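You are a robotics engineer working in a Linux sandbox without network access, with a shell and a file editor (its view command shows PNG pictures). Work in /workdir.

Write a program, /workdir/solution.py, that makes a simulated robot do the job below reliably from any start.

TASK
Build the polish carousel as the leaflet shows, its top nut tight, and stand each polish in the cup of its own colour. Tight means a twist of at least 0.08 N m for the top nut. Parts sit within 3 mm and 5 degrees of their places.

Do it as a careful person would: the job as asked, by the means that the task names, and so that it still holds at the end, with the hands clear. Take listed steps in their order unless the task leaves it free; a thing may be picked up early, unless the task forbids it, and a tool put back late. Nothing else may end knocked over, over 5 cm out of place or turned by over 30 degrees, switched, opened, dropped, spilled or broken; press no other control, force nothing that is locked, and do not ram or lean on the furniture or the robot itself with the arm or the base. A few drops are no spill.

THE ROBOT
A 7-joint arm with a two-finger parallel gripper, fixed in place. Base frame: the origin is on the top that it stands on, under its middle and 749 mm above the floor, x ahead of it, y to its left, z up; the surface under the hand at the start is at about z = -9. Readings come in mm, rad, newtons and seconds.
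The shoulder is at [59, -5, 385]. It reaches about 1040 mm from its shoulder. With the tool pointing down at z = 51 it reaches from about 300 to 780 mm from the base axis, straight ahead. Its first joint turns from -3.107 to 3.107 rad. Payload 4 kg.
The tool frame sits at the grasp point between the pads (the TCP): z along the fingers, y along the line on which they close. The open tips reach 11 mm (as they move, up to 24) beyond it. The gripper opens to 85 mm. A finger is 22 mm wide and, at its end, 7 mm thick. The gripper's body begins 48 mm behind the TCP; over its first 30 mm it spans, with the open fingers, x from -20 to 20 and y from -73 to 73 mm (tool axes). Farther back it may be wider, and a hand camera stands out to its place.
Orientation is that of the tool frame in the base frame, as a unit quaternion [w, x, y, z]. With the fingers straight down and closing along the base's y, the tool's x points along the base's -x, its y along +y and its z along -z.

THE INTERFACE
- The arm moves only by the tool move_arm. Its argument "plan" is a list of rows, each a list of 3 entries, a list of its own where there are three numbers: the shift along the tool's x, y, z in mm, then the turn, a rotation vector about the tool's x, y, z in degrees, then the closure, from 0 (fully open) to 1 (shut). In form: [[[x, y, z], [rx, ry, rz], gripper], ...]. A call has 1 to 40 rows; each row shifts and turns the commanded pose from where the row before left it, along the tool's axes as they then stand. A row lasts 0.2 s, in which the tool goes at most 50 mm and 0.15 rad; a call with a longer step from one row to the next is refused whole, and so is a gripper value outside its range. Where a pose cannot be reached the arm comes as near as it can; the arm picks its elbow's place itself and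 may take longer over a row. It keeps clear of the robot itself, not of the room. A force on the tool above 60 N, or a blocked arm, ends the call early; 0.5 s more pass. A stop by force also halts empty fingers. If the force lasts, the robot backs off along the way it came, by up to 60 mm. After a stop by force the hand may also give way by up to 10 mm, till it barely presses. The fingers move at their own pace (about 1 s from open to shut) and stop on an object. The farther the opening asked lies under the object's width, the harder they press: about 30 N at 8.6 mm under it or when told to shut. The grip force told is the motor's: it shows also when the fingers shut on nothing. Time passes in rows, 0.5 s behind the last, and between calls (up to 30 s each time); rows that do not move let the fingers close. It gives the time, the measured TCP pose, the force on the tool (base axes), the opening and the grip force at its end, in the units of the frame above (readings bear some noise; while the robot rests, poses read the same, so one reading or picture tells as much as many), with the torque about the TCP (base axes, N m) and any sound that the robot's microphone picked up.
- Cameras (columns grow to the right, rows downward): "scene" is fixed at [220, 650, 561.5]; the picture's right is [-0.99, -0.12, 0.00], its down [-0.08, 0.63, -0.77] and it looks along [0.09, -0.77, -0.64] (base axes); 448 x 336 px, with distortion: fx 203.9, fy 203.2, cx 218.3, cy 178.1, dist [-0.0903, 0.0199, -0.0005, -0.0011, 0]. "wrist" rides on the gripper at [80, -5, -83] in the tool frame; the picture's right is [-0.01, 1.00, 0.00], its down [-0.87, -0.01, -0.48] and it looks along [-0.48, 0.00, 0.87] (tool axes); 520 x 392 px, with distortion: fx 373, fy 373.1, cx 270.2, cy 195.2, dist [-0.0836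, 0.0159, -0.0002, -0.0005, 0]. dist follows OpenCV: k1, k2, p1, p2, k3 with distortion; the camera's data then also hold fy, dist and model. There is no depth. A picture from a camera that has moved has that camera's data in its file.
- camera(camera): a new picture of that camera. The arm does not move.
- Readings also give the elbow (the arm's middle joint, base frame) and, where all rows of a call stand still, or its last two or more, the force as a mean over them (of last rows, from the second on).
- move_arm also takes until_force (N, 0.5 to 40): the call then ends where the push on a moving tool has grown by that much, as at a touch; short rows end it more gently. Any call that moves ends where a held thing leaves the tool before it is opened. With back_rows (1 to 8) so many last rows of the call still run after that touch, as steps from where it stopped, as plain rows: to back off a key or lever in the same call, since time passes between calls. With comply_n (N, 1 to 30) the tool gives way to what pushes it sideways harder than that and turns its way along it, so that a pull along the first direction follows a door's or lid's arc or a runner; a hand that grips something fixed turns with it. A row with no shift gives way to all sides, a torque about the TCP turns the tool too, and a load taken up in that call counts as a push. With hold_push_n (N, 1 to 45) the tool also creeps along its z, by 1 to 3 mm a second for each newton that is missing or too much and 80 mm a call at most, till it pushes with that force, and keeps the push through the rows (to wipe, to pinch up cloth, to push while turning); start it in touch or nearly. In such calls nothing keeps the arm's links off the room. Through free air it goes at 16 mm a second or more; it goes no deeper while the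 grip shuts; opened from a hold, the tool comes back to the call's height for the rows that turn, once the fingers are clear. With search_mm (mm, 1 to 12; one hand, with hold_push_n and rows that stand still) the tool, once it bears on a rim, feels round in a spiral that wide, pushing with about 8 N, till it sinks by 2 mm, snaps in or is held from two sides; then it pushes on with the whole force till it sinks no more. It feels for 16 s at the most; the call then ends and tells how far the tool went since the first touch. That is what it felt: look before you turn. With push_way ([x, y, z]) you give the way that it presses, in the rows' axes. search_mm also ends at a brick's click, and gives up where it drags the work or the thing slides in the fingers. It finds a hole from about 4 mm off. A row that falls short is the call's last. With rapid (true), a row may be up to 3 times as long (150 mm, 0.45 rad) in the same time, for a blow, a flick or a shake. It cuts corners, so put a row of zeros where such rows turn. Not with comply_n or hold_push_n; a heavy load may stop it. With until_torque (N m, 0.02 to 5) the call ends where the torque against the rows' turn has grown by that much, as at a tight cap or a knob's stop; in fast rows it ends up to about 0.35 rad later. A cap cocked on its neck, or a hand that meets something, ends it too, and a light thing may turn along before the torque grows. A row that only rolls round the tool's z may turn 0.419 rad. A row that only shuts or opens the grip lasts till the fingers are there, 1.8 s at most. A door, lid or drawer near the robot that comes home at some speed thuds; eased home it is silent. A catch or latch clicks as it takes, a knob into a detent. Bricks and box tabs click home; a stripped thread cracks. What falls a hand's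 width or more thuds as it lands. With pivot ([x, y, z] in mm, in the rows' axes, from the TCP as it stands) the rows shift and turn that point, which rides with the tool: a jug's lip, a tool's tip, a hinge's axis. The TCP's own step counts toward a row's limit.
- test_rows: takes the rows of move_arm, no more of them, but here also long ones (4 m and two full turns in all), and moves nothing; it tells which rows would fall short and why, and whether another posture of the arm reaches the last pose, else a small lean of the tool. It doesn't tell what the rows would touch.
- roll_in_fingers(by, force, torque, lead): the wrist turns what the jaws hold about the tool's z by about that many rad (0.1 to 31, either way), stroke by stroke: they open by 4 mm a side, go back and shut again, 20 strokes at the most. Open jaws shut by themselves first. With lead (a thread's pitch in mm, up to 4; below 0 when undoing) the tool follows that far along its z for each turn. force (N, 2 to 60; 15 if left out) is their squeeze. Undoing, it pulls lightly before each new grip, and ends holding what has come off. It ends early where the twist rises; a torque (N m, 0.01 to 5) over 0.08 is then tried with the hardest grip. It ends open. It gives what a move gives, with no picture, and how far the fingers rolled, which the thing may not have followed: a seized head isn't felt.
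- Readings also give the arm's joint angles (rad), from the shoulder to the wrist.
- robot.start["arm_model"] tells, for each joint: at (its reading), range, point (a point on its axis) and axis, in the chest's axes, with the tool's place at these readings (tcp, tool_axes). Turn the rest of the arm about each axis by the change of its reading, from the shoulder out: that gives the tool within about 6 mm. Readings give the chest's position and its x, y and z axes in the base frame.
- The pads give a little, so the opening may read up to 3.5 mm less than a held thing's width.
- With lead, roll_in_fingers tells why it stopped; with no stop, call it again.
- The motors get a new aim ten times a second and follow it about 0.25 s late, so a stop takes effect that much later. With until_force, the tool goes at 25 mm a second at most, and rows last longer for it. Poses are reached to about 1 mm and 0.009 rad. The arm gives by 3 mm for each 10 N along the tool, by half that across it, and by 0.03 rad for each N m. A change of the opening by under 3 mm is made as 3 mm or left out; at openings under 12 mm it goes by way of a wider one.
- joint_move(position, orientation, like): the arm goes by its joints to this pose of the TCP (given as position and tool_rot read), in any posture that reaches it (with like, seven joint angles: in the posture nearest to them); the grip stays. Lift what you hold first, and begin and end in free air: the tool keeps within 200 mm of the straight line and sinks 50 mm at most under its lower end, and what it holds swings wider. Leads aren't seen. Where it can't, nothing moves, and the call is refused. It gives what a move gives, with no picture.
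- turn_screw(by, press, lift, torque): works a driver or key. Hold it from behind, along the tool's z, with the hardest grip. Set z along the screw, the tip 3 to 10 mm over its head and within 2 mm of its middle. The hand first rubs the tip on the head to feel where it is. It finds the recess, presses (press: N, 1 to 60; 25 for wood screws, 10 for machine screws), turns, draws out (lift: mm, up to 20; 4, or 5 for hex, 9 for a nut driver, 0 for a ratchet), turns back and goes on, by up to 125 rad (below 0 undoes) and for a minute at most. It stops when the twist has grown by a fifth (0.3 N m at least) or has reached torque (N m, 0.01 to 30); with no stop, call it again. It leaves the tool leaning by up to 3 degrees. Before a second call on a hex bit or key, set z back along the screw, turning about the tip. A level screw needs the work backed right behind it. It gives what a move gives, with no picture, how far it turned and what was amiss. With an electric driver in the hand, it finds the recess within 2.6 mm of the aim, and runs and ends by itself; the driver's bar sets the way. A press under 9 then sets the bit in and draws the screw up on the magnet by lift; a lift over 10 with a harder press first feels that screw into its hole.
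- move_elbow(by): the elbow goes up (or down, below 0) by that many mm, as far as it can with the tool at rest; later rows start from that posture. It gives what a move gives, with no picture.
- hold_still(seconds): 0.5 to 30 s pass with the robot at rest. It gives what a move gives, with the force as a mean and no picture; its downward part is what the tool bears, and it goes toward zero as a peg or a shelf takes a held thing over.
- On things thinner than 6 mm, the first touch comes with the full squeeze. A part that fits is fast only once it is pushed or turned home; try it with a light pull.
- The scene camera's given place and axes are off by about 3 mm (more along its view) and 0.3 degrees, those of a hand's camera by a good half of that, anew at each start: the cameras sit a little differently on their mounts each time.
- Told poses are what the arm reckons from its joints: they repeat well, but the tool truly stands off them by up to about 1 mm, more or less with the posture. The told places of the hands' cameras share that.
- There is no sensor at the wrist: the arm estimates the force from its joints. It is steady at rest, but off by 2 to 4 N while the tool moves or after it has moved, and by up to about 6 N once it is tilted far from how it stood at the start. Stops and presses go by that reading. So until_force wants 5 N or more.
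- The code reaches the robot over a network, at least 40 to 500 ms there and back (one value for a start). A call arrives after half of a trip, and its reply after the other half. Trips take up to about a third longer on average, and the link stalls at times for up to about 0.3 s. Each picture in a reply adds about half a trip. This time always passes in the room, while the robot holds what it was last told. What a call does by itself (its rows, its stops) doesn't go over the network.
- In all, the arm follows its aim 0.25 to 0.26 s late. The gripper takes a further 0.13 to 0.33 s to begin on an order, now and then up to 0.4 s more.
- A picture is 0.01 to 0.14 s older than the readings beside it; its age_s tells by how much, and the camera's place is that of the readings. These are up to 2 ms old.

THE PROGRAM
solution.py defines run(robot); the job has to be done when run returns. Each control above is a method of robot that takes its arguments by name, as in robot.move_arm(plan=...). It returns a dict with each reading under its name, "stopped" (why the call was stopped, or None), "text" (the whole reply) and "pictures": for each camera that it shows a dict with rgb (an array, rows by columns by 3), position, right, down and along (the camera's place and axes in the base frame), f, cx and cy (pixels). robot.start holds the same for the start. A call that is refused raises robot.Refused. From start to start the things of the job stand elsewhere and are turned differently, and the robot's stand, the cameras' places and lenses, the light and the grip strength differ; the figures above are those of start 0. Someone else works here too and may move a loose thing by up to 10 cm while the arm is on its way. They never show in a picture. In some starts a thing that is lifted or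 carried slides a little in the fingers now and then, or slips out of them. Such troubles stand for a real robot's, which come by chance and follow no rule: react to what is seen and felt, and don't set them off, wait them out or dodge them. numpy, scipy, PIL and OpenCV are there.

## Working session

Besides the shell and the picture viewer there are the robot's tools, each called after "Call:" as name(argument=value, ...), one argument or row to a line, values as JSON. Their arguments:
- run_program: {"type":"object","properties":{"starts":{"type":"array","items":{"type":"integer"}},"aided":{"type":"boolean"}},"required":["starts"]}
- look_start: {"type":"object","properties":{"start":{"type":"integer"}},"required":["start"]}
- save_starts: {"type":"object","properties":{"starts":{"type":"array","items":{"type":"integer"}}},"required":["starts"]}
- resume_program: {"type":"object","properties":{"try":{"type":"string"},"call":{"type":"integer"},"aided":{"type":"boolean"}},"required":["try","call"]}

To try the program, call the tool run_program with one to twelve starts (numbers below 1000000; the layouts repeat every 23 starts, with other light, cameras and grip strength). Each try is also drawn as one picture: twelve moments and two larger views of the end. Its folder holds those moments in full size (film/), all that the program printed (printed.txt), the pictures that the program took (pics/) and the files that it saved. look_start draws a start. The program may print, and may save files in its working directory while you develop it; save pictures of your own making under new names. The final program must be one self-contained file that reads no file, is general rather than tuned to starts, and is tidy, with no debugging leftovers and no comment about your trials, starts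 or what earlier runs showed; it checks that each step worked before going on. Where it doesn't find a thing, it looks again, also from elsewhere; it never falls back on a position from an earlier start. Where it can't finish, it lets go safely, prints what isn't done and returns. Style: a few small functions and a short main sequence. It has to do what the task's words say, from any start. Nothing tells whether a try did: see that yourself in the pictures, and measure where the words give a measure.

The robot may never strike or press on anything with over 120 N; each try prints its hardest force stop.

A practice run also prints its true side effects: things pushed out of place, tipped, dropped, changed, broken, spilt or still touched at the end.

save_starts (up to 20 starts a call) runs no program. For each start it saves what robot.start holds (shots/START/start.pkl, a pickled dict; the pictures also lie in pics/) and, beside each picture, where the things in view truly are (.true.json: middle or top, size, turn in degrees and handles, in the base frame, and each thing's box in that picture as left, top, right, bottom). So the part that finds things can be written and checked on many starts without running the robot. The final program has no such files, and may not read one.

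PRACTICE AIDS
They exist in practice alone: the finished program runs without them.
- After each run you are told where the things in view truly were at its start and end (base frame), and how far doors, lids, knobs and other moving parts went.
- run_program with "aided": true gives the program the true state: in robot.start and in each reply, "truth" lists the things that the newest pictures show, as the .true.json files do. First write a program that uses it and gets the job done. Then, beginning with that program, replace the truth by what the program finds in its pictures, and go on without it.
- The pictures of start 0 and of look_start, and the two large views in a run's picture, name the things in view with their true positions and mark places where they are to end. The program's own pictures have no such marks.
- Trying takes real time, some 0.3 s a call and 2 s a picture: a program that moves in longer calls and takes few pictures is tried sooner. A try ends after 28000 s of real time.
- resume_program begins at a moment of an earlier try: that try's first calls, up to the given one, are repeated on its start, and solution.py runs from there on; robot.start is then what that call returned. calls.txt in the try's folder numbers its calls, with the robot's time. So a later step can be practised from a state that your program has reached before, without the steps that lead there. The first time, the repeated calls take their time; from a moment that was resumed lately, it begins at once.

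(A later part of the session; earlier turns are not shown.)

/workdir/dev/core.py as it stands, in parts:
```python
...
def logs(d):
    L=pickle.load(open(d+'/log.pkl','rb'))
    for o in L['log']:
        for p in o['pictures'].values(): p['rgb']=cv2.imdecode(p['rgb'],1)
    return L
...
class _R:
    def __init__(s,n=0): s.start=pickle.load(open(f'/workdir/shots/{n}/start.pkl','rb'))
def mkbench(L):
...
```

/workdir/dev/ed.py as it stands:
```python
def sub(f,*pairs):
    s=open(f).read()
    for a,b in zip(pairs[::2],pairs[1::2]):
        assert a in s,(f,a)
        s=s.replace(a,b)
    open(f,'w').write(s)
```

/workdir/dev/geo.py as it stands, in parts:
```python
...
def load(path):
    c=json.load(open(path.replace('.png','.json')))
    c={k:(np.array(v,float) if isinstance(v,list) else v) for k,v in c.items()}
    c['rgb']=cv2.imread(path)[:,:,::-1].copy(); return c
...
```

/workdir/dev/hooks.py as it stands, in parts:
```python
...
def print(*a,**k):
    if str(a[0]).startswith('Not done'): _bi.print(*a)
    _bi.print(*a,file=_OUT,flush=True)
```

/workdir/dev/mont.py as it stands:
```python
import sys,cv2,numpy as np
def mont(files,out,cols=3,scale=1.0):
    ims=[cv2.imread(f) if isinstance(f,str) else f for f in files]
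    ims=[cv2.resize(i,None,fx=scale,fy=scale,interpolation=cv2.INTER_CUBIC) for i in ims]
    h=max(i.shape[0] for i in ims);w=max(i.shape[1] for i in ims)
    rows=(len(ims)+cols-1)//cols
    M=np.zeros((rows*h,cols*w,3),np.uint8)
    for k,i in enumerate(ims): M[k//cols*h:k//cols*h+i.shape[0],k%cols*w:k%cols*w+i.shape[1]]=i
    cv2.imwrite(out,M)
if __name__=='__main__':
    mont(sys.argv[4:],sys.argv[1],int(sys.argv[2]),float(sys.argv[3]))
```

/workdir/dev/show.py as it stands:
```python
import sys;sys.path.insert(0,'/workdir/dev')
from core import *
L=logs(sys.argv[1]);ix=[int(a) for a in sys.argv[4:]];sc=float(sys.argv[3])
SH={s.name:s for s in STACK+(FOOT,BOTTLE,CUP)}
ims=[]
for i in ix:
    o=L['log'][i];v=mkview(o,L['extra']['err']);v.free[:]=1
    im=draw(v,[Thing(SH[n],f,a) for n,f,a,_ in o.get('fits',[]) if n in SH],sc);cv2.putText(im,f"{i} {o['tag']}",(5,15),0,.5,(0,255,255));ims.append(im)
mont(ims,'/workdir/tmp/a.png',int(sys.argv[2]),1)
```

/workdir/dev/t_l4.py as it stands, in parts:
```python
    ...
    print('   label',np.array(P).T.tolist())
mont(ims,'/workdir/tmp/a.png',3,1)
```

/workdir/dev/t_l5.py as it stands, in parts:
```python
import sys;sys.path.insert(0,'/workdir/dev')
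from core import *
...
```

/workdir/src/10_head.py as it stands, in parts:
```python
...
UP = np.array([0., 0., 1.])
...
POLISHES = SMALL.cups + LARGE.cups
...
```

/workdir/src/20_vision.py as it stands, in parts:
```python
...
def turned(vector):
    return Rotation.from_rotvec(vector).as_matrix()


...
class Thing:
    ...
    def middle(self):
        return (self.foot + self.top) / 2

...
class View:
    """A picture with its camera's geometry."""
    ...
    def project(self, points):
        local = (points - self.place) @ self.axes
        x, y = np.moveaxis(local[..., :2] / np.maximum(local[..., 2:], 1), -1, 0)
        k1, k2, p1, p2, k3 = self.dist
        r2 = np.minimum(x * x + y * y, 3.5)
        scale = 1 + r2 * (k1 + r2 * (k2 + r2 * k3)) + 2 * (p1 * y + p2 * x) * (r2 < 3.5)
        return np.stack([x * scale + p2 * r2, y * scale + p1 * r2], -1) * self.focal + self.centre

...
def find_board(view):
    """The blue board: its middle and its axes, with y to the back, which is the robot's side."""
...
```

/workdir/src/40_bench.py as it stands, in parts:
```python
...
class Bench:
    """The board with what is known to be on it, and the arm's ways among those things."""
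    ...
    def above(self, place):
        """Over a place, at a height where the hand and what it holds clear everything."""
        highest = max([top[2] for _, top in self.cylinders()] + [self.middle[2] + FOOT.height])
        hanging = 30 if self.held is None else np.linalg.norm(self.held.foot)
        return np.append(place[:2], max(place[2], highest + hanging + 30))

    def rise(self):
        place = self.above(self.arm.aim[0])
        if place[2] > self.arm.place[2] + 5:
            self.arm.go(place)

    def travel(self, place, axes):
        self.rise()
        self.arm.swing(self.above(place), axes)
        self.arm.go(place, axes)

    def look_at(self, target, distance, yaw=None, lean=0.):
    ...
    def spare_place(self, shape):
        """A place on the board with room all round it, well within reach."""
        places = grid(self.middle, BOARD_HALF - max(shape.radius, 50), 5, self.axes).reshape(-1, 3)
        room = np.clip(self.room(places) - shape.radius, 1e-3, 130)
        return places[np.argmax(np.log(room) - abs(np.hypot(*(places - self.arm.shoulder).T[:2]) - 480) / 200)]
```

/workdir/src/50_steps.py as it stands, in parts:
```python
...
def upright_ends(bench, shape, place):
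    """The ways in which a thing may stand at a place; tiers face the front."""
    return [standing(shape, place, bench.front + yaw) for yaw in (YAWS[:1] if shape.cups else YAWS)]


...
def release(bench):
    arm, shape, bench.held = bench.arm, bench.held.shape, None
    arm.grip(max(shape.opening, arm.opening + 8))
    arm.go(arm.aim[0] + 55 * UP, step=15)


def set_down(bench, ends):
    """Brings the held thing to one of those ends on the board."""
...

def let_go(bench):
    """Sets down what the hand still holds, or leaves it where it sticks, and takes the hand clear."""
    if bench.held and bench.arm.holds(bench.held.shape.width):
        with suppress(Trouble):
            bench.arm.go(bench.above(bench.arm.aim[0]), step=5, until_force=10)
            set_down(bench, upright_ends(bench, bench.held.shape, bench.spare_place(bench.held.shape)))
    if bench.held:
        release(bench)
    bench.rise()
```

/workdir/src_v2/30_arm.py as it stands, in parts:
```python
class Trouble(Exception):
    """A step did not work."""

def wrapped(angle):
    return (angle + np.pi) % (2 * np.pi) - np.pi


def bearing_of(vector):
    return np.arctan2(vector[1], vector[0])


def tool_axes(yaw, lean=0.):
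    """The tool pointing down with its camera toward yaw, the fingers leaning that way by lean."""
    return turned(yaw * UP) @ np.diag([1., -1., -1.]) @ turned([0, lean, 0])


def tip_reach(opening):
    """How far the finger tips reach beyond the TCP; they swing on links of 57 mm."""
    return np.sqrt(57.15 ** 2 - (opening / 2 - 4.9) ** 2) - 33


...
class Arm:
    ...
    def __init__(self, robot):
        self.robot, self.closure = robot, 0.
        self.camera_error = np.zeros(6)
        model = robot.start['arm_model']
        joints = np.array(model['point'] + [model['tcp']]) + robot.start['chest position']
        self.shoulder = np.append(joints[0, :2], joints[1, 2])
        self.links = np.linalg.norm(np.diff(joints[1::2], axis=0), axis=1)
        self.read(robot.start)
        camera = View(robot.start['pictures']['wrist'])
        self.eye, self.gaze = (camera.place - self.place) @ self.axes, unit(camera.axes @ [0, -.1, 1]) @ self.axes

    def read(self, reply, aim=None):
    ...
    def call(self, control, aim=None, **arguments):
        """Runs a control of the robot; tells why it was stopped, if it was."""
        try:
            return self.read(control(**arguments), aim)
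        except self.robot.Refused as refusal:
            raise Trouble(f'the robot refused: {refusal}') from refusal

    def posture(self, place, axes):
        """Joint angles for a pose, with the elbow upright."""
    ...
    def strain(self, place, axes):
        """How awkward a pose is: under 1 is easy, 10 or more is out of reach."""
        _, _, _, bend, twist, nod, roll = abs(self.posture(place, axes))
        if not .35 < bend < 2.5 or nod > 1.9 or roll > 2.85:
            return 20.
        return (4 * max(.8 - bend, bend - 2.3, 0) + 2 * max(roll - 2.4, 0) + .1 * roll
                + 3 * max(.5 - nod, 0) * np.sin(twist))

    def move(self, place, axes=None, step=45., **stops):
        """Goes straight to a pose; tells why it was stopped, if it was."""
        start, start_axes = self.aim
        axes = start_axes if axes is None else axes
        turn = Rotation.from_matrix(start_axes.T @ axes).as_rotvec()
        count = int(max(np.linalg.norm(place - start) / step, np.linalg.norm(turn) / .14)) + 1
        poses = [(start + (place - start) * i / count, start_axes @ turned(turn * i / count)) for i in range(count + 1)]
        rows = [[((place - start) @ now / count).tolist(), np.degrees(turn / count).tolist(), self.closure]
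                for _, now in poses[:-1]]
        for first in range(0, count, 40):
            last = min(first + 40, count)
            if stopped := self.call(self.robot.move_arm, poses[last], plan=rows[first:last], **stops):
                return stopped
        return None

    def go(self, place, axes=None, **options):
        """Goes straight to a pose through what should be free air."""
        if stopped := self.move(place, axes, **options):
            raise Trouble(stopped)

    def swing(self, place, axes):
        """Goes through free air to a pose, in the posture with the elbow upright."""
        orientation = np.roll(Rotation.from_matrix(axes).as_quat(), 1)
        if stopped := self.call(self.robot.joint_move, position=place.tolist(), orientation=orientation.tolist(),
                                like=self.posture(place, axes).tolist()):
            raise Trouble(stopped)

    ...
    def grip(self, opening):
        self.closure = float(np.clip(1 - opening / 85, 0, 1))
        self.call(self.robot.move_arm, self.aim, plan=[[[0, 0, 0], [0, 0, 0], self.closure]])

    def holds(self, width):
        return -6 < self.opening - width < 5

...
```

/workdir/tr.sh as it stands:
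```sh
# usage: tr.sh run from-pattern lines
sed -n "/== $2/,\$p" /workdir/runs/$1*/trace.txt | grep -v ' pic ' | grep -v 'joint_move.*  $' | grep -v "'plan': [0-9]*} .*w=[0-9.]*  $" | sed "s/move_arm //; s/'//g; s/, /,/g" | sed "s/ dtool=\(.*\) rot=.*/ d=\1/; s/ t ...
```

Call:
run_program(
  starts=[112,115],
  aided=true,
)

```text
start 112: the program ran to its end; ended at 1842 s after 940 calls; force stops 0; side effects: none; picture: runs/026_start112/film.png
truly, at the start (base frame, mm): spacer sleeve middle [772.0, -14.0, 21.0], turned -145.0 degrees; red display polish middle [393.0, 187.0, 39.0], turned 7.0 degrees; orange display polish middle [413.0, 258.0, 39.0], turned 180.0 degrees; yellow display polish middle [301.0, 203.0, 39.0], turned -179.0 degrees; green display polish middle [317.0, 164.0, 39.0], turned -49.0 degrees; teal display polish middle [262.0, 322.0, 39.0], turned -67.0 degrees; blue display polish middle [339.0, 345.0, 39.0], turned 148.0 degrees; purple display polish middle [364.0, 236.0, 39.0], turned 116.0 degrees; pink display polish middle [356.0, 390.0, 39.0], turned -102.0 degrees; large tier middle [665.0, -135.0, 17.0], turned 158.0 degrees; white display polish middle [309.0, 258.0, 39.0], turned -21.0 degrees; grey display polish middle [501.0, 276.0, 39.0], turned 88.0 degrees; black display polish middle [444.0, 306.0, 39.0], turned 167.0 degrees; brown display polish middle [429.0, 350.0, 39.0], turned 10.0 degrees; gold display polish middle [356.0, 306.0, 39.0], turned 144.0 degrees; small tier middle [690.0, 40.0, 17.0], turned 158.0 degrees
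truly, at the end (base frame, mm): red display polish middle [573.0, 143.0, 69.0], turned 25.0 degrees; orange display polish middle [595.0, 89.0, 69.0], turned 143.0 degrees; yellow display polish middle [570.0, 36.0, 69.0], turned 90.0 degrees; green display polish middle [516.0, 14.0, 69.0], turned 138.0 degrees; teal display polish middle [462.0, 38.0, 69.0], turned 94.0 degrees; blue display polish middle [441.0, 93.0, 69.0], turned 98.0 degrees; purple display polish middle [465.0, 146.0, 69.0], turned -149.0 degrees; pink display polish middle [519.0, 168.0, 69.0], turned -68.0 degrees; large tier middle [518.0, 91.0, 42.0], turned 133.0 degrees; white display polish middle [540.0, 124.0, 129.0], turned -38.0 degrees; grey display polish middle [556.0, 80.0, 129.0], turned 16.0 degrees; black display polish middle [519.0, 51.0, 129.0], turned 64.0 degrees; brown display polish middle [480.0, 78.0, 129.0], turned -22.0 degrees; gold display polish middle [494.0, 123.0, 129.0], turned 15.0 degrees; small tier middle [518.0, 91.0, 102.0], turned 146.0 degrees; top nut middle [518.0, 91.0, 127.0], turned -163.0 degrees
#65 take bearing: it is not where it was
#106 carry_over bearing: stopped in row 2: the held thing left the tool; the commanded pose is now the measured one
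#403 carry_over grey: stopped in row 4: the held thing left the tool; the commanded pose is now the measured one
#651 set_down: the robot refused: it found no way there; nothing moved
#652 set_down: the robot refused: it found no way there; nothing moved
#718 set_down: stopped in row 5: the held thing left the tool; the commanded pose is now the measured one
#768 set_down: the robot refused: it found no way there; nothing moved
#769 set_down: the robot refused: it found no way there; nothing moved
#819 set_down: the robot refused: it found no way there; nothing moved
#653 release heard thud
#770 release heard thud

start 115: the program ran to its end; ended at 1060 s after 494 calls; force stops 0; side effects: none; picture: runs/026_start115/film.png
truly, at the start (base frame, mm): bronze bearing middle [829.0, -35.0, 13.0], turned -33.0 degrees; spacer sleeve middle [775.0, 12.0, 26.0], turned 27.0 degrees; red display polish middle [420.0, 388.0, 44.0], turned -51.0 degrees; orange display polish middle [366.0, 323.0, 44.0], turned -100.0 degrees; yellow display polish middle [291.0, 290.0, 44.0], turned -49.0 degrees; green display polish middle [440.0, 313.0, 44.0], turned -172.0 degrees; teal display polish middle [494.0, 310.0, 44.0], turned 127.0 degrees; blue display polish middle [338.0, 237.0, 44.0], turned -91.0 degrees; purple display polish middle [265.0, 203.0, 44.0], turned 5.0 degrees; pink display polish middle [378.0, 192.0, 44.0], turned -154.0 degrees; large tier middle [684.0, -102.0, 22.0], turned 161.0 degrees; white display polish middle [341.0, 403.0, 44.0], turned -43.0 degrees; grey display polish middle [312.0, 357.0, 44.0], turned 7.0 degrees; black display polish middle [296.0, 174.0, 44.0], turned -80.0 degrees; brown display polish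 middle [397.0, 260.0, 44.0], turned -9.0 degrees; gold display polish middle [275.0, 325.0, 44.0], turned 4.0 degrees
truly, at the end (base frame, mm): red display polish middle [579.0, 173.0, 74.0], turned -50.0 degrees; orange display polish middle [603.0, 120.0, 74.0], turned -143.0 degrees; yellow display polish middle [583.0, 64.0, 74.0], turned -143.0 degrees; green display polish middle [530.0, 40.0, 74.0], turned 60.0 degrees; teal display polish middle [475.0, 59.0, 74.0], turned -36.0 degrees; blue display polish middle [449.0, 112.0, 74.0], turned -130.0 degrees; purple display polish middle [470.0, 168.0, 74.0], turned 102.0 degrees; pink display polish middle [523.0, 194.0, 74.0], turned -97.0 degrees; large tier middle [527.0, 117.0, 47.0], turned 138.0 degrees; white display polish middle [552.0, 149.0, 134.0], turned -82.0 degrees; grey display polish middle [564.0, 103.0, 134.0], turned -69.0 degrees; black display polish middle [525.0, 78.0, 134.0], turned -139.0 degrees; brown display polish middle [488.0, 106.0, 134.0], turned -23.0 degrees; gold display polish middle [505.0, 150.0, 134.0], turned -122.0 degrees; small tier middle [527.0, 117.0, 107.0], turned 142.0 degrees; top nut middle [527.0, 117.0, 132.0], turned -167.0 degrees
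#167 lower sleeve spiral
```

```bash
cd /workdir && sed -n '/#10[4-9] /p' runs/026_start112/trace.txt | cut -c1-220; grep -n 'TRUE bronze\|TRUE grey' runs/026_start112/trace.txt | cut -c1-100; sed -n '/== find_fallen/,$p' runs/026_start112/trace.txt | grep -v ' pic ' | sed "s/move_arm //; s/'//g; s/, /,/g; s/ t=[0-9.]*//; s/ Mz=[-0-9.]*//" | awk '/^== /{keep=($2=="take"||$2=="set_down"||$2=="release"||$2=="let_go")} keep' | cut -c1-190 | head -110
```

```text
  #104 pic 29 wrist
  #105 move_arm {'plan': 1} t=204.0 p=[816.2, -107.9, 34.9] F=[0.4, 1.8, 5.0] Mz=-0.1 w=39.6  
  #106 move_arm {'plan': 4} t=205.1 p=[814.1, -107.1, 99.4] F=[0.1, 1.8, 1.9] Mz=-0.2 w=31.2 stopped in row 2: the held thing left the tool; the commanded pose is now the measured one 
  #107 move_arm {'plan': 1} t=206.3 p=[814.1, -107.1, 99.3] F=[0.0, 1.8, 1.8] Mz=-0.19 w=56.0  
  #108 move_arm {'plan': 4} t=207.6 p=[813.9, -107.1, 154.9] F=[0.5, 0.9, -1.5] Mz=-0.09 w=56.0  
  #109 move_arm {'plan': 1} t=209.1 p=[814.2, -107.3, 186.2] F=[0.6, 1.1, 0.6] Mz=-0.12 w=56.0  
79:      TRUE bronze bearing [816.0, -108.0, 8.0] d 60 tilt 0
146:      TRUE bronze bearing [817.0, -102.0, 8.0] d 6 tilt 0
188:      TRUE bronze bearing [517.0, 90.0, 157.0] d 386 tilt 0
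246:      TRUE bronze bearing [518.0, 91.0, 24.0] d 133 tilt 0
572:      TRUE grey [441.0, 245.0, 17.0] d 71 tilt 90
946:      TRUE grey [342.0, 381.0, 17.0] d 168 tilt 90
971:      TRUE grey [301.0, 318.0, 17.0] d 75 tilt 90
1064:      TRUE grey [307.0, 355.0, 17.0] d 37 tilt 90
1146:      TRUE grey [334.0, 272.0, 17.0] d 87 tilt 90
1230:      TRUE grey [367.0, 370.0, 39.0] d 106 tilt 0
1290:      TRUE grey [557.0, 80.0, 164.0] d 369 tilt 0
1303:      TRUE grey [556.0, 80.0, 129.0] d 35 tilt 0
== take grey
  #627 {plan: 1} p=[424.4,235.7,144.1] F=[2.4,0.8,-0.9] w=30.4  
  #628 {plan: 2} p=[424.5,236.3,224.5] F=[-0.1,2.3,0.8] w=30.4  
  #629 joint_move {like: [0.57,0.52,0.0,1.82,-0.0,0.81,-0.08]} p=[424.6,236.5,223.7] F=[-0.3,1.0,-1.0] w=30.4  
  #630 {plan: 4} p=[424.9,235.7,86.6] F=[-0.7,2.3,1.2] w=30.4  
    refit polish S s=0.47 at=[473.2,262.2,16.9] dtool=[0.9,0.2,-0.0] rot=[0.0,-0.0,0.1] local=[55.3,-0.9,69.5]
  #632 {plan: 1} p=[426.2,236.1,66.3] F=[-0.5,1.5,1.1] w=30.4  
  #633 {plan: 8,until_force: 8} p=[426.3,236.1,31.5] F=[0.1,2.1,-1.0] w=30.4  
    refit polish S s=0.39 at=[473.6,261.8,16.9] dtool=[0.2,0.6,0.0] rot=[0.0,-0.0,0.3] local=[53.9,-0.3,14.6]
  #635 {plan: 1} p=[426.2,236.0,31.5] F=[0.3,2.1,-1.0] w=16.0  
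== set_down
  #636 {plan: 5} p=[425.4,236.4,251.4] F=[0.2,1.3,0.6] w=16.0  
  #637 joint_move {like: [0.96,0.58,0.0,1.59,-0.01,0.98,-2.16]} p=[340.1,399.7,250.6] F=[1.0,3.1,0.5] w=16.0  
  #638 {plan: 5} p=[340.4,399.3,50.6] F=[-2.0,0.7,-0.2] w=16.0  
  #639 {plan: 9,until_force: 8} p=[339.2,399.4,31.2] F=[-1.4,1.1,0.2] w=16.0 stopped in row 9: TOUCH 
== release
  #640 {plan: 1} p=[340.0,399.0,31.2] F=[-2.0,1.4,-0.7] w=30.4  
  #641 {plan: 4} p=[339.9,398.7,86.6] F=[-0.6,-0.3,-0.3] w=30.4  
== take grey
  #642 {plan: 1} p=[339.9,398.6,86.1] F=[-0.5,-0.3,-0.2] w=30.4  
  #643 {plan: 4} p=[340.4,397.7,224.2] F=[0.1,0.1,-0.7] w=30.4  
  #644 joint_move {like: [1.16,0.84,0.0,1.27,0.31,1.37,0.65]} p=[337.4,409.0,224.3] F=[0.7,0.0,0.5] w=30.4  
  #645 {plan: 4} p=[337.2,409.0,88.1] F=[-1.1,2.0,2.7] w=30.4  
      TRUE grey [342.0,381.0,17.0] d 168 tilt 90
    refit polish S s=0.53 at=[354.5,348.1,16.9] dtool=[0.2,-4.8,-0.1] rot=[-0.0,0.0,-0.0] local=[-25.9,-5.1,91.6]
  #647 {plan: 1} p=[332.3,407.8,68.3] F=[-0.5,2.6,-0.5] w=30.4  
  #648 {plan: 8,until_force: 8} p=[332.2,407.3,33.5] F=[0.8,-0.2,0.7] w=30.4  
    refit polish S s=0.58 at=[354.0,349.3,16.9] dtool=[1.2,-0.0,-0.6] rot=[0.0,-0.0,0.0] local=[-48.6,-0.0,41.8]
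  #650 {plan: 1} p=[332.0,407.1,33.4] F=[0.7,-0.3,0.9] w=15.6  
== set_down
  #651 {plan: 6} p=[331.6,407.1,259.9] F=[0.2,0.2,-0.3] w=15.6  
  REFUSED joint_move {position: [348.73443111510244,366.36972923752165,258.32660917280214],orientation: [-0.402689292197021,0.5526233636549435,0.6416582054196678,0.347452873509732],like: [0.
TROUBLE the robot refused: it found no way there; nothing moved
build_in: the robot refused: it found no way there; nothing moved
== let_go
  #652 {plan: 1,until_force: 10} p=[331.6,407.7,259.0] F=[0.0,0.5,0.4] w=15.6  
== set_down
  REFUSED joint_move {position: [368.13119610741165,351.56423801151453,258.32660917280214],orientation: [-0.38715033973867086,0.5800861264824024,0.6169423964215256,0.3646872355876187],like: 
TROUBLE the robot refused: it found no way there; nothing moved
== release
  #653 {plan: 1} p=[331.6,407.7,259.0] F=[0.0,0.5,1.0] w=30.4  {heard: thud}
  #654 {plan: 4} p=[331.5,407.7,313.9] F=[0.8,2.1,0.4] w=30.4  
== take grey
  #709 {plan: 1} p=[290.4,302.5,144.7] F=[0.1,-1.2,-0.7] w=30.0  
  #710 {plan: 2} p=[291.0,303.1,225.0] F=[-1.5,0.4,1.0] w=30.0  
  #711 joint_move {like: [0.9,0.42,0.0,1.99,-0.0,0.73,0.1]} p=[294.7,299.3,224.4] F=[-0.9,-1.0,-0.1] w=30.0  
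  #712 {plan: 4} p=[296.4,299.3,85.6] F=[-0.1,0.1,2.9] w=30.0  
    refit polish S s=0.45 at=[322.1,347.1,16.9] dtool=[0.9,-3.0,-0.0] rot=[-0.0,-0.0,3.6] local=[54.0,-3.9,68.9]
  #714 {plan: 1} p=[294.3,302.0,65.8] F=[-0.8,-1.0,1.3] w=30.0  
  #715 {plan: 8,until_force: 8} p=[294.6,301.9,29.8] F=[0.0,0.8,2.3] w=30.0  
    refit polish S s=0.38 at=[321.9,347.5,16.9] dtool=[0.2,-0.3,0.0] rot=[0.0,0.0,-0.2] local=[53.1,-1.2,13.2]
  #717 {plan: 1} p=[294.4,301.7,29.8] F=[0.1,0.8,2.5] w=15.6  
== set_down
  #718 {plan: 5} p=[293.2,301.1,222.5] F=[-1.2,0.1,1.1] w=6.4 stopped in row 5: the held thing left the tool; the commanded pose is now the measured one 
TROUBLE stopped in row 5: the held thing left the tool; the commanded pose is now the measured one
build_in: stopped in row 5: the held thing left the tool; the commanded pose is now the measured one
== let_go
== release
  #719 {plan: 1} p=[293.1,301.1,222.6] F=[-1.2,0.1,0.9] w=30.4  
  #720 {plan: 4} p=[293.5,301.2,277.4] F=[-2.0,2.1,-1.2] w=30.4  
== take grey
  #759 {plan: 1} p=[314.2,337.6,144.1] F=[-0.6,1.6,0.6] w=30.0  
  #760 {plan: 2} p=[314.3,337.6,224.5] F=[-1.4,2.7,0.0] w=30.0  
  #761 joint_move {like: [1.03,0.86,0.0,1.23,0.07,1.49,0.15]} p=[316.6,380.0,224.3] F=[-0.1,4.2,0.0] w=30.0  
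  #762 {plan: 4} p=[316.7,380.7,88.0] F=[0.5,1.7,0.8] w=30.0  
    refit polish S s=0.53 at=[294.1,322.4,16.9] dtool=[1.1,0.3,-0.5] rot=[0.1,-0.0,0.2] local=[-25.1,0.3,91.3]
  #764 {plan: 1} p=[317.9,382.4,67.6] F=[-0.1,3.1,0.2] w=30.0  
  #765 {plan: 8,until_force: 8} p=[317.6,381.8,33.2] F=[0.5,2.5,-0.7] w=30.0  
    refit polish S s=0.56 at=[294.4,322.8,16.9] dtool=[0.4,0.1,-0.2] rot=[0.0,-0.0,0.1] local=[-50.0,0.1,42.3]
  #767 {plan: 1} p=[317.6,381.8,33.2] F=[0.8,2.6,-0.6] w=15.6  
== set_down
  #768 {plan: 6} p=[317.8,381.4,260.8] F=[0.4,4.4,0.4] w=15.6  
  REFUSED joint_move {position: [420.39584546679333,304.937779170798,259.82039670195707],orientation: [0.03270960261564386,0.8456854845220337,-0.047257972727265146,0.530577823866743],like: [
TROUBLE the robot refused: it found no way there; nothing moved
build_in: the robot refused: it found no way there; nothing moved
== let_go
  #769 {plan: 1,until_force: 10} p=[317.8,381.9,260.0] F=[0.3,4.3,0.4] w=15.6  
== set_down
  REFUSED joint_move {position: [368.0958533860737,351.76245009548546,259.82039670195707],orientation: [-0.3854208663361722,0.5797978585433105,0.6174558267164943,0.3661058604763335],like: [0
TROUBLE the robot refused: it found no way there; nothing moved
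== release
  #770 {plan: 1} p=[317.8,381.9,260.0] F=[0.4,4.3,0.8] w=30.4  {heard: thud}
  #771 {plan: 4} p=[317.8,381.9,315.2] F=[-1.0,1.6,0.1] w=30.4  
== take grey
  #810 {plan: 1} p=[316.1,278.7,143.6] F=[0.2,0.9,-3.4] w=30.4  
  #811 {plan: 2} p=[316.1,278.9,224.9] F=[0.1,3.0,-0.6] w=30.4  
  #812 joint_move {like: [0.35,0.44,0.0,2.12,-0.71,0.73,-0.98]} p=[343.9,246.6,223.7] F=[0.5,-0.3,3.1] w=30.4  
  #813 {plan: 4} p=[343.8,246.4,88.9] F=[-2.6,1.9,1.3] w=30.4  
    refit polish S s=0.39 at=[321.7,304.1,16.9] dtool=[1.2,0.4,-0.6] rot=[-0.1,-0.0,-0.2] local=[-24.1,0.7,91.8]
  #815 {plan: 1} p=[345.0,244.9,69.1] F=[-0.7,0.1,1.0] w=30.4  
  #816 {plan: 8,until_force: 8} p=[344.4,244.9,34.4] F=[2.2,0.6,0.6] w=30.4  
    refit polish S s=0.53 at=[322.1,302.4,16.9] dtool=[1.6,0.1,-0.8] rot=[-0.1,-0.0,-0.1] local=[-47.8,0.8,42.8]
  #818 {plan: 1} p=[344.5,244.7,34.2] F=[2.1,0.7,0.6] w=15.6  
== set_down
  #819 {plan: 6} p=[343.9,243.7,259.8] F=[-1.5,2.0,0.2] w=15.6  
  REFUSED joint_move {position: [447.6338240615749,303.93293032395076,258.65537282153963],orientation: [0.024854974611153633,0.8456090492227453,-0.050412648952034254,0.5308353143257547],like
TROUBLE the robot refused: it found no way there; nothing moved
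build_in: the robot refused: it found no way there; nothing moved
== let_go
  #820 {plan: 1,until_force: 10} p=[344.0,243.7,259.3] F=[-1.6,2.1,0.2] w=15.6  
== set_down
  #821 joint_move {like: [0.22,0.72,0.0,2.24,1.51,-1.1,-0.22]} p=[368.2,350.7,258.8] F=[-0.4,0.6,-1.0] w=15.2  
  #822 {plan: 4} p=[369.2,351.0,85.5] F=[-1.0,0.1,2.2] w=15.2  
  #823 {plan: 9,until_force: 8} p=[369.4,350.7,68.7] F=[-0.6,0.8,3.8] w=15.2 stopped in row 9: TOUCH 
== release
  #824 {plan: 1} p=[369.3,350.8,68.7] F=[-0.6,0.9,3.6] w=30.0  
  #825 {plan: 4} p=[369.0,350.1,124.3] F=[-0.1,1.8,0.0] w=30.0  
  #826 {plan: 3} p=[369.1,351.5,224.6] F=[-1.9,1.4,1.8] w=30.0  
== take grey
  #858 {plan: 1} p=[375.1,391.8,254.5] F=[-0.8,1.8,-0.6] w=30.4  
```

```bash
cd /workdir && python - <<'E'
import sys;sys.path.insert(0,'/workdir/dev')
from core import *
ims=[]
for n in (0,3,7,11):
    s=pickle.load(open(f'shots/{n}/start.pkl','rb'));v=View(s['pictures']['scene']);print(v.place)
    im=cv2.resize(np.asarray(s['pictures']['scene']['rgb'])[:,:,::-1],None,fx=1.6,fy=1.6)
    m,A=find_board(v)
    for x in (-588,-388,388,588):
        for y in (-358,-158,158,358):
            p=m+A@[x,y,0];a,b=(v.project(np.array([p,p+100*UP]))*1.6).astype(int)
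            cv2.line(im,tuple(a.tolist()),tuple(b.tolist()),(0,255,0),1);cv2.putText(im,f'{x},{y}',tuple(a.tolist()),0,.4,(0,0,255))
    ims.append(im)
mont(ims,'tmp/a.png',2,1)
print(s['arm_model']['range'])
E
```

```text
[220.  650.  561.5]
[220.  650.  730.1]
[ 50.  650.  721.6]
[ 50.  500.  724.4]
[[-3.05433, 3.05433], [-2.19911, 2.19911], [-3.05433, 3.05433], [0.03491, 2.53073], [-3.05433, 3.05433], [-2.04204, 2.04204], [-3.05433, 3.05433]]
```

View /workdir/tmp/a.png

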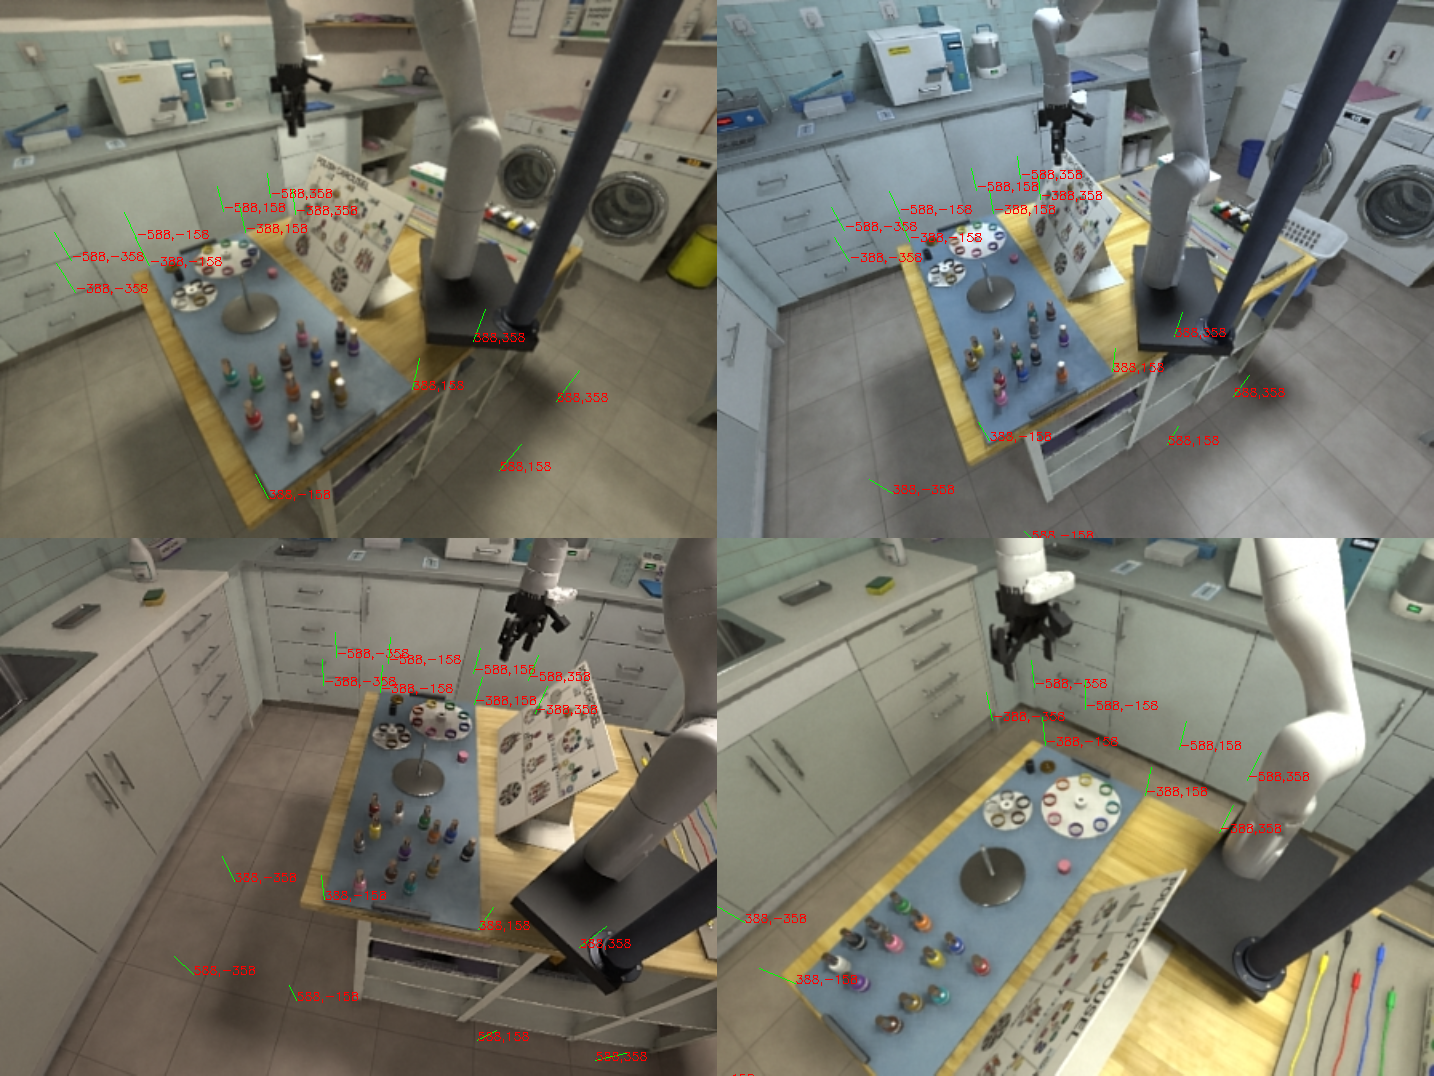

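```bash
cd /workdir && python - <<'E'
import sys;sys.path.insert(0,'dev')
from ed import sub
sub('src/30_arm.py',
"                + 3 * max(.5 - nod, 0) * np.sin(twist))","                + 3 * max(.5 - nod, 0) * np.sin(twist) + 3 * max(-posture[5], 0))",
"        _, _, _, bend, twist, nod, roll = abs(self.posture(place, axes))\n","        posture = self.posture(place, axes)\n        bend, twist, nod, roll = abs(posture[3:])\n",
'''def tip_reach(opening):''','''def plumb(axes):
    """The tool's axes without their lean."""
    return tool_axes(bearing_of(np.cross(UP, axes[:, 1])))


def tip_reach(opening):''')
sub('src/40_bench.py',
'''        self.rise()
        self.arm.swing(self.above(place), axes)
        self.arm.go(place, axes)
''','''        """Goes over everything to a pose; with the hand plumb on the way, if the joints find no other."""
        self.rise()
        try:
            self.arm.swing(self.above(place), axes)
        except Refusal:
            self.arm.go(self.arm.aim[0], plumb(self.arm.axes))
            self.arm.swing(self.above(place), plumb(axes))
            self.arm.go(self.above(place), axes)
        self.arm.go(place, axes)
''')
sub('src/30_arm.py','''def wrapped(angle):''','''class Refusal(Trouble):
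    """The robot would not do a move."""


def wrapped(angle):''',"raise Trouble(f'the robot refused: {refusal}') from refusal","raise Refusal(f'the robot refused: {refusal}') from refusal")
s=open('src/50_steps.py').read()
s=s[:s.index('def let_go(')]+'''def let_go(bench):
    """Sets down what the hand still holds, on a spare place or else right below, and takes the hand clear."""
    arm, held = bench.arm, bench.held
    if held and arm.holds(held.shape.width):
        with suppress(Trouble):
            arm.go(bench.above(arm.aim[0]), step=5, until_force=10)
            set_down(bench, upright_ends(bench, held.shape, bench.spare_place(held.shape)))
    if bench.held:
        if arm.holds(held.shape.width):
            arm.move(np.append(arm.aim[0][:2], bench.middle[2]), step=5, until_force=8)
        release(bench)
    bench.rise()
'''
open('src/50_steps.py','w').write(s)
E
cat > dev/x1.py <<'E'
_rise=Bench.rise;_DROP=set(_DROPS) if '_DROPS' in globals() else {'bearing','large tier','sleeve','small tier','top nut','gold','red','teal'}
def _rise2(self):
    tag=(globals().get('_TAG') or '').split(' ',1);arm=self.arm
    if tag[0]=='carry_over' and tag[1] in _DROP:
        _DROP.discard(tag[1]);rng=np.random.default_rng(int(abs(arm.place[0])*10))
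        tilt=.45 if tag[1] in POLISHES else .7 if tag[1] in('sleeve','top nut') else .05
        arm.go(arm.aim[0]+(80 if tag[1] in POLISHES else 35)*UP);p,a=arm.aim
        if tag[1] in POLISHES: arm.go(p-30*UP)
        arm.go(arm.aim[0],a@turned([0,tilt*rng.choice([-1,1]),0]));arm.grip(self.held.shape.opening);arm.go(p+30*UP,a)
        raise Trouble('DROP')
    _rise(self)
Bench.rise=_rise2
E
sh mk.sh dev/x1.py && echo built
```

```text
built
```

Call:
run_program(
  starts=[103,104],
  aided=true,
)

```text
start 103: the program ran to its end; ended at 2594 s after 1310 calls; force stops 0; side effects: none; picture: runs/027_start103/film.png
truly, at the start (base frame, mm): bronze bearing middle [584.0, 28.0, 14.0], turned -126.0 degrees; spacer sleeve middle [610.0, 66.0, 27.0], turned 75.0 degrees; red display polish middle [308.0, 473.0, 45.0], turned -124.0 degrees; orange display polish middle [456.0, 498.0, 45.0], turned -131.0 degrees; yellow display polish middle [380.0, 523.0, 45.0], turned -23.0 degrees; green display polish middle [515.0, 506.0, 45.0], turned 113.0 degrees; teal display polish middle [320.0, 555.0, 45.0], turned -92.0 degrees; blue display polish middle [373.0, 481.0, 45.0], turned -3.0 degrees; purple display polish middle [445.0, 647.0, 45.0], turned -107.0 degrees; pink display polish middle [461.0, 561.0, 45.0], turned 111.0 degrees; large tier middle [433.0, 65.0, 23.0], turned 123.0 degrees; white display polish middle [501.0, 657.0, 45.0], turned 114.0 degrees; grey display polish middle [505.0, 566.0, 45.0], turned 87.0 degrees; black display polish middle [519.0, 611.0, 45.0], turned 1.0 degrees; brown display polish middle [343.0, 642.0, 45.0], turned 70.0 degrees; gold display polish middle [345.0, 596.0, 45.0], turned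 -9.0 degrees
truly, at the end (base frame, mm): red display polish middle [517.0, 350.0, 75.0], turned -179.0 degrees; orange display polish middle [507.0, 292.0, 75.0], turned 142.0 degrees; yellow display polish middle [458.0, 260.0, 75.0], turned 16.0 degrees; green display polish middle [401.0, 271.0, 75.0], turned 119.0 degrees; teal display polish middle [368.0, 319.0, 75.0], turned 52.0 degrees; blue display polish middle [378.0, 377.0, 75.0], turned 88.0 degrees; purple display polish middle [426.0, 410.0, 75.0], turned 115.0 degrees; pink display polish middle [484.0, 399.0, 75.0], turned 112.0 degrees; large tier middle [442.0, 334.0, 48.0], turned 102.0 degrees; white display polish middle [481.0, 341.0, 135.0], turned 88.0 degrees; grey display polish middle [460.0, 299.0, 135.0], turned 163.0 degrees; black display polish middle [413.0, 306.0, 135.0], turned -4.0 degrees; brown display polish middle [407.0, 353.0, 135.0], turned 4.0 degrees; gold display polish middle [448.0, 374.0, 135.0], turned 18.0 degrees; small tier middle [442.0, 335.0, 108.0], turned 99.0 degrees; top nut middle [442.0, 335.0, 133.0], turned -161.0 degrees
#71 carry_over bearing: DROP
#188 carry_over large tier: DROP
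#253 carry_over sleeve: DROP
#362 carry_over small tier: DROP
#403 take small tier: it is not where it was
#442 take small tier: it is not where it was
#504 carry_over top nut: DROP
#616 carry_over gold: DROP
#719 carry_over red: DROP
#841 carry_over teal: DROP
#1120 confirm teal: it is not in its seat
#1191 confirm teal: it is not in its seat
#343 slid sleeve [ 0.2 -0.5  0.6] tilt 180
#1293 slid teal [ 2.3 -0.8 -0. ] tilt 0

start 104: the program ran to its end; ended at 2470 s after 1240 calls; force stops 0; side effects: none; picture: runs/027_start104/film.png
truly, at the start (base frame, mm): bronze bearing middle [578.0, -163.0, 14.0], turned -106.0 degrees; spacer sleeve middle [612.0, -70.0, 26.0], turned 22.0 degrees; red display polish middle [640.0, 388.0, 45.0], turned 38.0 degrees; orange display polish middle [414.0, 394.0, 45.0], turned 144.0 degrees; yellow display polish middle [682.0, 441.0, 45.0], turned 72.0 degrees; green display polish middle [501.0, 341.0, 45.0], turned 114.0 degrees; teal display polish middle [519.0, 531.0, 45.0], turned 127.0 degrees; blue display polish middle [490.0, 416.0, 45.0], turned -133.0 degrees; purple display polish middle [580.0, 490.0, 45.0], turned -139.0 degrees; pink display polish middle [648.0, 343.0, 45.0], turned 70.0 degrees; large tier middle [436.0, -63.0, 22.0], turned 107.0 degrees; white display polish middle [539.0, 464.0, 45.0], turned -102.0 degrees; grey display polish middle [426.0, 449.0, 45.0], turned -6.0 degrees; black display polish middle [575.0, 384.0, 45.0], turned 157.0 degrees; brown display polish middle [670.0, 498.0, 45.0], turned -111.0 degrees; gold display polish middle [605.0, 412.0, 45.0], turned -35.0 degrees
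truly, at the end (base frame, mm): red display polish middle [597.0, 182.0, 75.0], turned 26.0 degrees; orange display polish middle [567.0, 131.0, 75.0], turned 37.0 degrees; yellow display polish middle [510.0, 117.0, 75.0], turned 122.0 degrees; green display polish middle [459.0, 148.0, 75.0], turned 116.0 degrees; teal display polish middle [446.0, 205.0, 75.0], turned 178.0 degrees; blue display polish middle [476.0, 255.0, 75.0], turned -59.0 degrees; purple display polish middle [533.0, 269.0, 75.0], turned -106.0 degrees; pink display polish middle [584.0, 238.0, 75.0], turned 75.0 degrees; large tier middle [522.0, 193.0, 47.0], turned 81.0 degrees; white display polish middle [561.0, 186.0, 135.0], turned -134.0 degrees; grey display polish middle [528.0, 153.0, 135.0], turned -140.0 degrees; black display polish middle [486.0, 174.0, 135.0], turned 157.0 degrees; brown display polish middle [493.0, 221.0, 135.0], turned -171.0 degrees; gold display polish middle [540.0, 229.0, 135.0], turned 90.0 degrees; small tier middle [522.0, 193.0, 107.0], turned 81.0 degrees; top nut middle [522.0, 193.0, 132.0], turned -147.0 degrees
#71 carry_over bearing: DROP
#186 carry_over large tier: DROP
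#251 carry_over sleeve: DROP
#292 take sleeve: it is not where it was
#374 take sleeve: it is not where it was
#437 carry_over small tier: DROP
#501 carry_over top nut: DROP
#613 carry_over gold: DROP
#716 carry_over red: DROP
#819 carry_over teal: DROP
#418 slid sleeve [-0.1  1.  -0.4] tilt 180
#868 lower green spiral
#870 lower green spiral
```

```bash
cd /workdir && f(){ sed "s/move_arm //; s/'//g; s/, /,/g; s/ t=[0-9.]*//; s/ Mz=[-0-9.]*//; s/ dtool.*//" | cut -c1-130; }; echo 103; awk '/#35[0-9] /{p=1} /#49[0-9] /{p=0} p' runs/027_start103/trace.txt | grep 'TRUE\|small\|TROUBLE\|#403\|#442' | f; grep 'TRUE top nut\|TRUE teal\|TRUE spacer' runs/027_start103/trace.txt | f;  grep -A40 '== find_fallen' runs/027_start103/trace.txt | awk '/^== /{k=($2=="find_fallen")} k' | grep 'pic\|==' | tr '\n' ' ' | sed 's/wrist//g; s/  */ /g'; echo; echo 104; awk '/#24[0-9] /{p=1} /#42[0-9] /{p=0} p' runs/027_start104/trace.txt | grep 'TRUE\|sleeve\|TROUBLE\|fallen\|#292\|#374' | f; grep 'TRUE top nut' runs/027_start104/trace.txt | f
```

```text
103
    refit small tier S s=0.61 at=[554.4,195.3,10.8]
    refit small tier S s=0.30 at=[554.4,195.2,10.8]
== carry_over small tier
TROUBLE DROP
== take small tier
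    refit small tier S s=0.60 at=[552.9,195.3,10.8]
  #403 pic 91 wrist
    refit small tier S s=0.29 at=[553.0,195.7,10.8]
TROUBLE it is not where it was
== take small tier
    refit small tier S s=0.64 at=[552.8,195.7,10.8]
  #442 pic 103 wrist
    refit small tier S s=0.30 at=[552.4,195.4,10.8]
TROUBLE it is not where it was
== take small tier
    refit small tier S s=0.59 at=[552.4,195.6,10.8]
    refit small tier S s=0.38 at=[552.2,195.3,10.8]
== carry_over small tier
    refit small tier S s=0.39 at=[444.3,334.5,158.9]
== lower small tier
      TRUE spacer sleeve [602.0,86.0,21.0] d 22 tilt 90
      TRUE spacer sleeve [485.0,5.0,27.0] d 142 tilt 180
      TRUE spacer sleeve [443.0,334.0,176.0] d 364 tilt 180
      TRUE spacer sleeve [443.0,334.0,78.0] d 98 tilt 180
      TRUE teal [270.0,602.0,23.0] d 72 tilt 90
      TRUE teal [540.0,19.0,23.0] d 642 tilt 90
      TRUE teal [539.0,20.0,45.0] d 22 tilt 0
      TRUE teal [368.0,319.0,110.0] d 351 tilt 0
      TRUE teal [368.0,319.0,75.0] d 35 tilt 0
== find_fallen #290 pic 63 #294 pic 64 == find_fallen #965 pic 227 #969 pic 228 #973 pic 229 #977 pic 230 == find_fallen #1082 pic 256 #1086 pic 257 #1090 pic 258 #1094 pic 259 #1098 pic 260 #1102 pic 261 #1106 pic 262 #1110 pic 263 == find_fallen #1154 pic 277 #1158 pic 278 #1162 pic 279 #1166 pic 280 #1170 pic 281 #1174 pic 282 #1178 pic 283 #1182 pic 284 == find_fallen #1225 pic 298 #1229 pic 299 
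104
    refit sleeve S s=0.62 at=[611.8,-71.2,8.9]
    refit sleeve S s=0.50 at=[612.1,-71.1,8.9]
== carry_over sleeve
TROUBLE DROP
      TRUE spacer sleeve [619.0,-73.0,20.0] d 10 tilt 90
== take sleeve
    refit sleeve S s=0.36 at=[681.1,440.1,8.9]
  #292 pic 64 wrist
    refit sleeve S s=0.29 at=[683.2,440.0,8.9]
TROUBLE it is not where it was
== find_fallen
== take sleeve
    refit sleeve S s=0.50 at=[633.3,-73.3,20.9]
    refit sleeve S s=0.60 at=[632.2,-73.1,20.9]
      TRUE spacer sleeve [467.0,-140.0,26.0] d 166 tilt 180
== take sleeve
      TRUE spacer sleeve [403.0,-127.0,26.0] d 65 tilt 180
  #374 pic 86 wrist
    refit sleeve S s=0.04 at=[461.4,-144.0,8.9]
TROUBLE it is not where it was
== take sleeve
    refit sleeve S s=0.60 at=[402.5,-128.0,8.9]
    refit sleeve S s=0.52 at=[403.4,-128.3,8.9]
== carry_over sleeve
      TRUE spacer sleeve [520.0,193.0,176.0] d 372 tilt 180
    refit sleeve S s=0.37 at=[520.4,192.4,158.1]
== lower sleeve
```

```bash
cd /workdir && python dev/show.py runs/027_start103 3 .9 91 90 256 257 277 278 298 299 258
```

```text
(no output)
```

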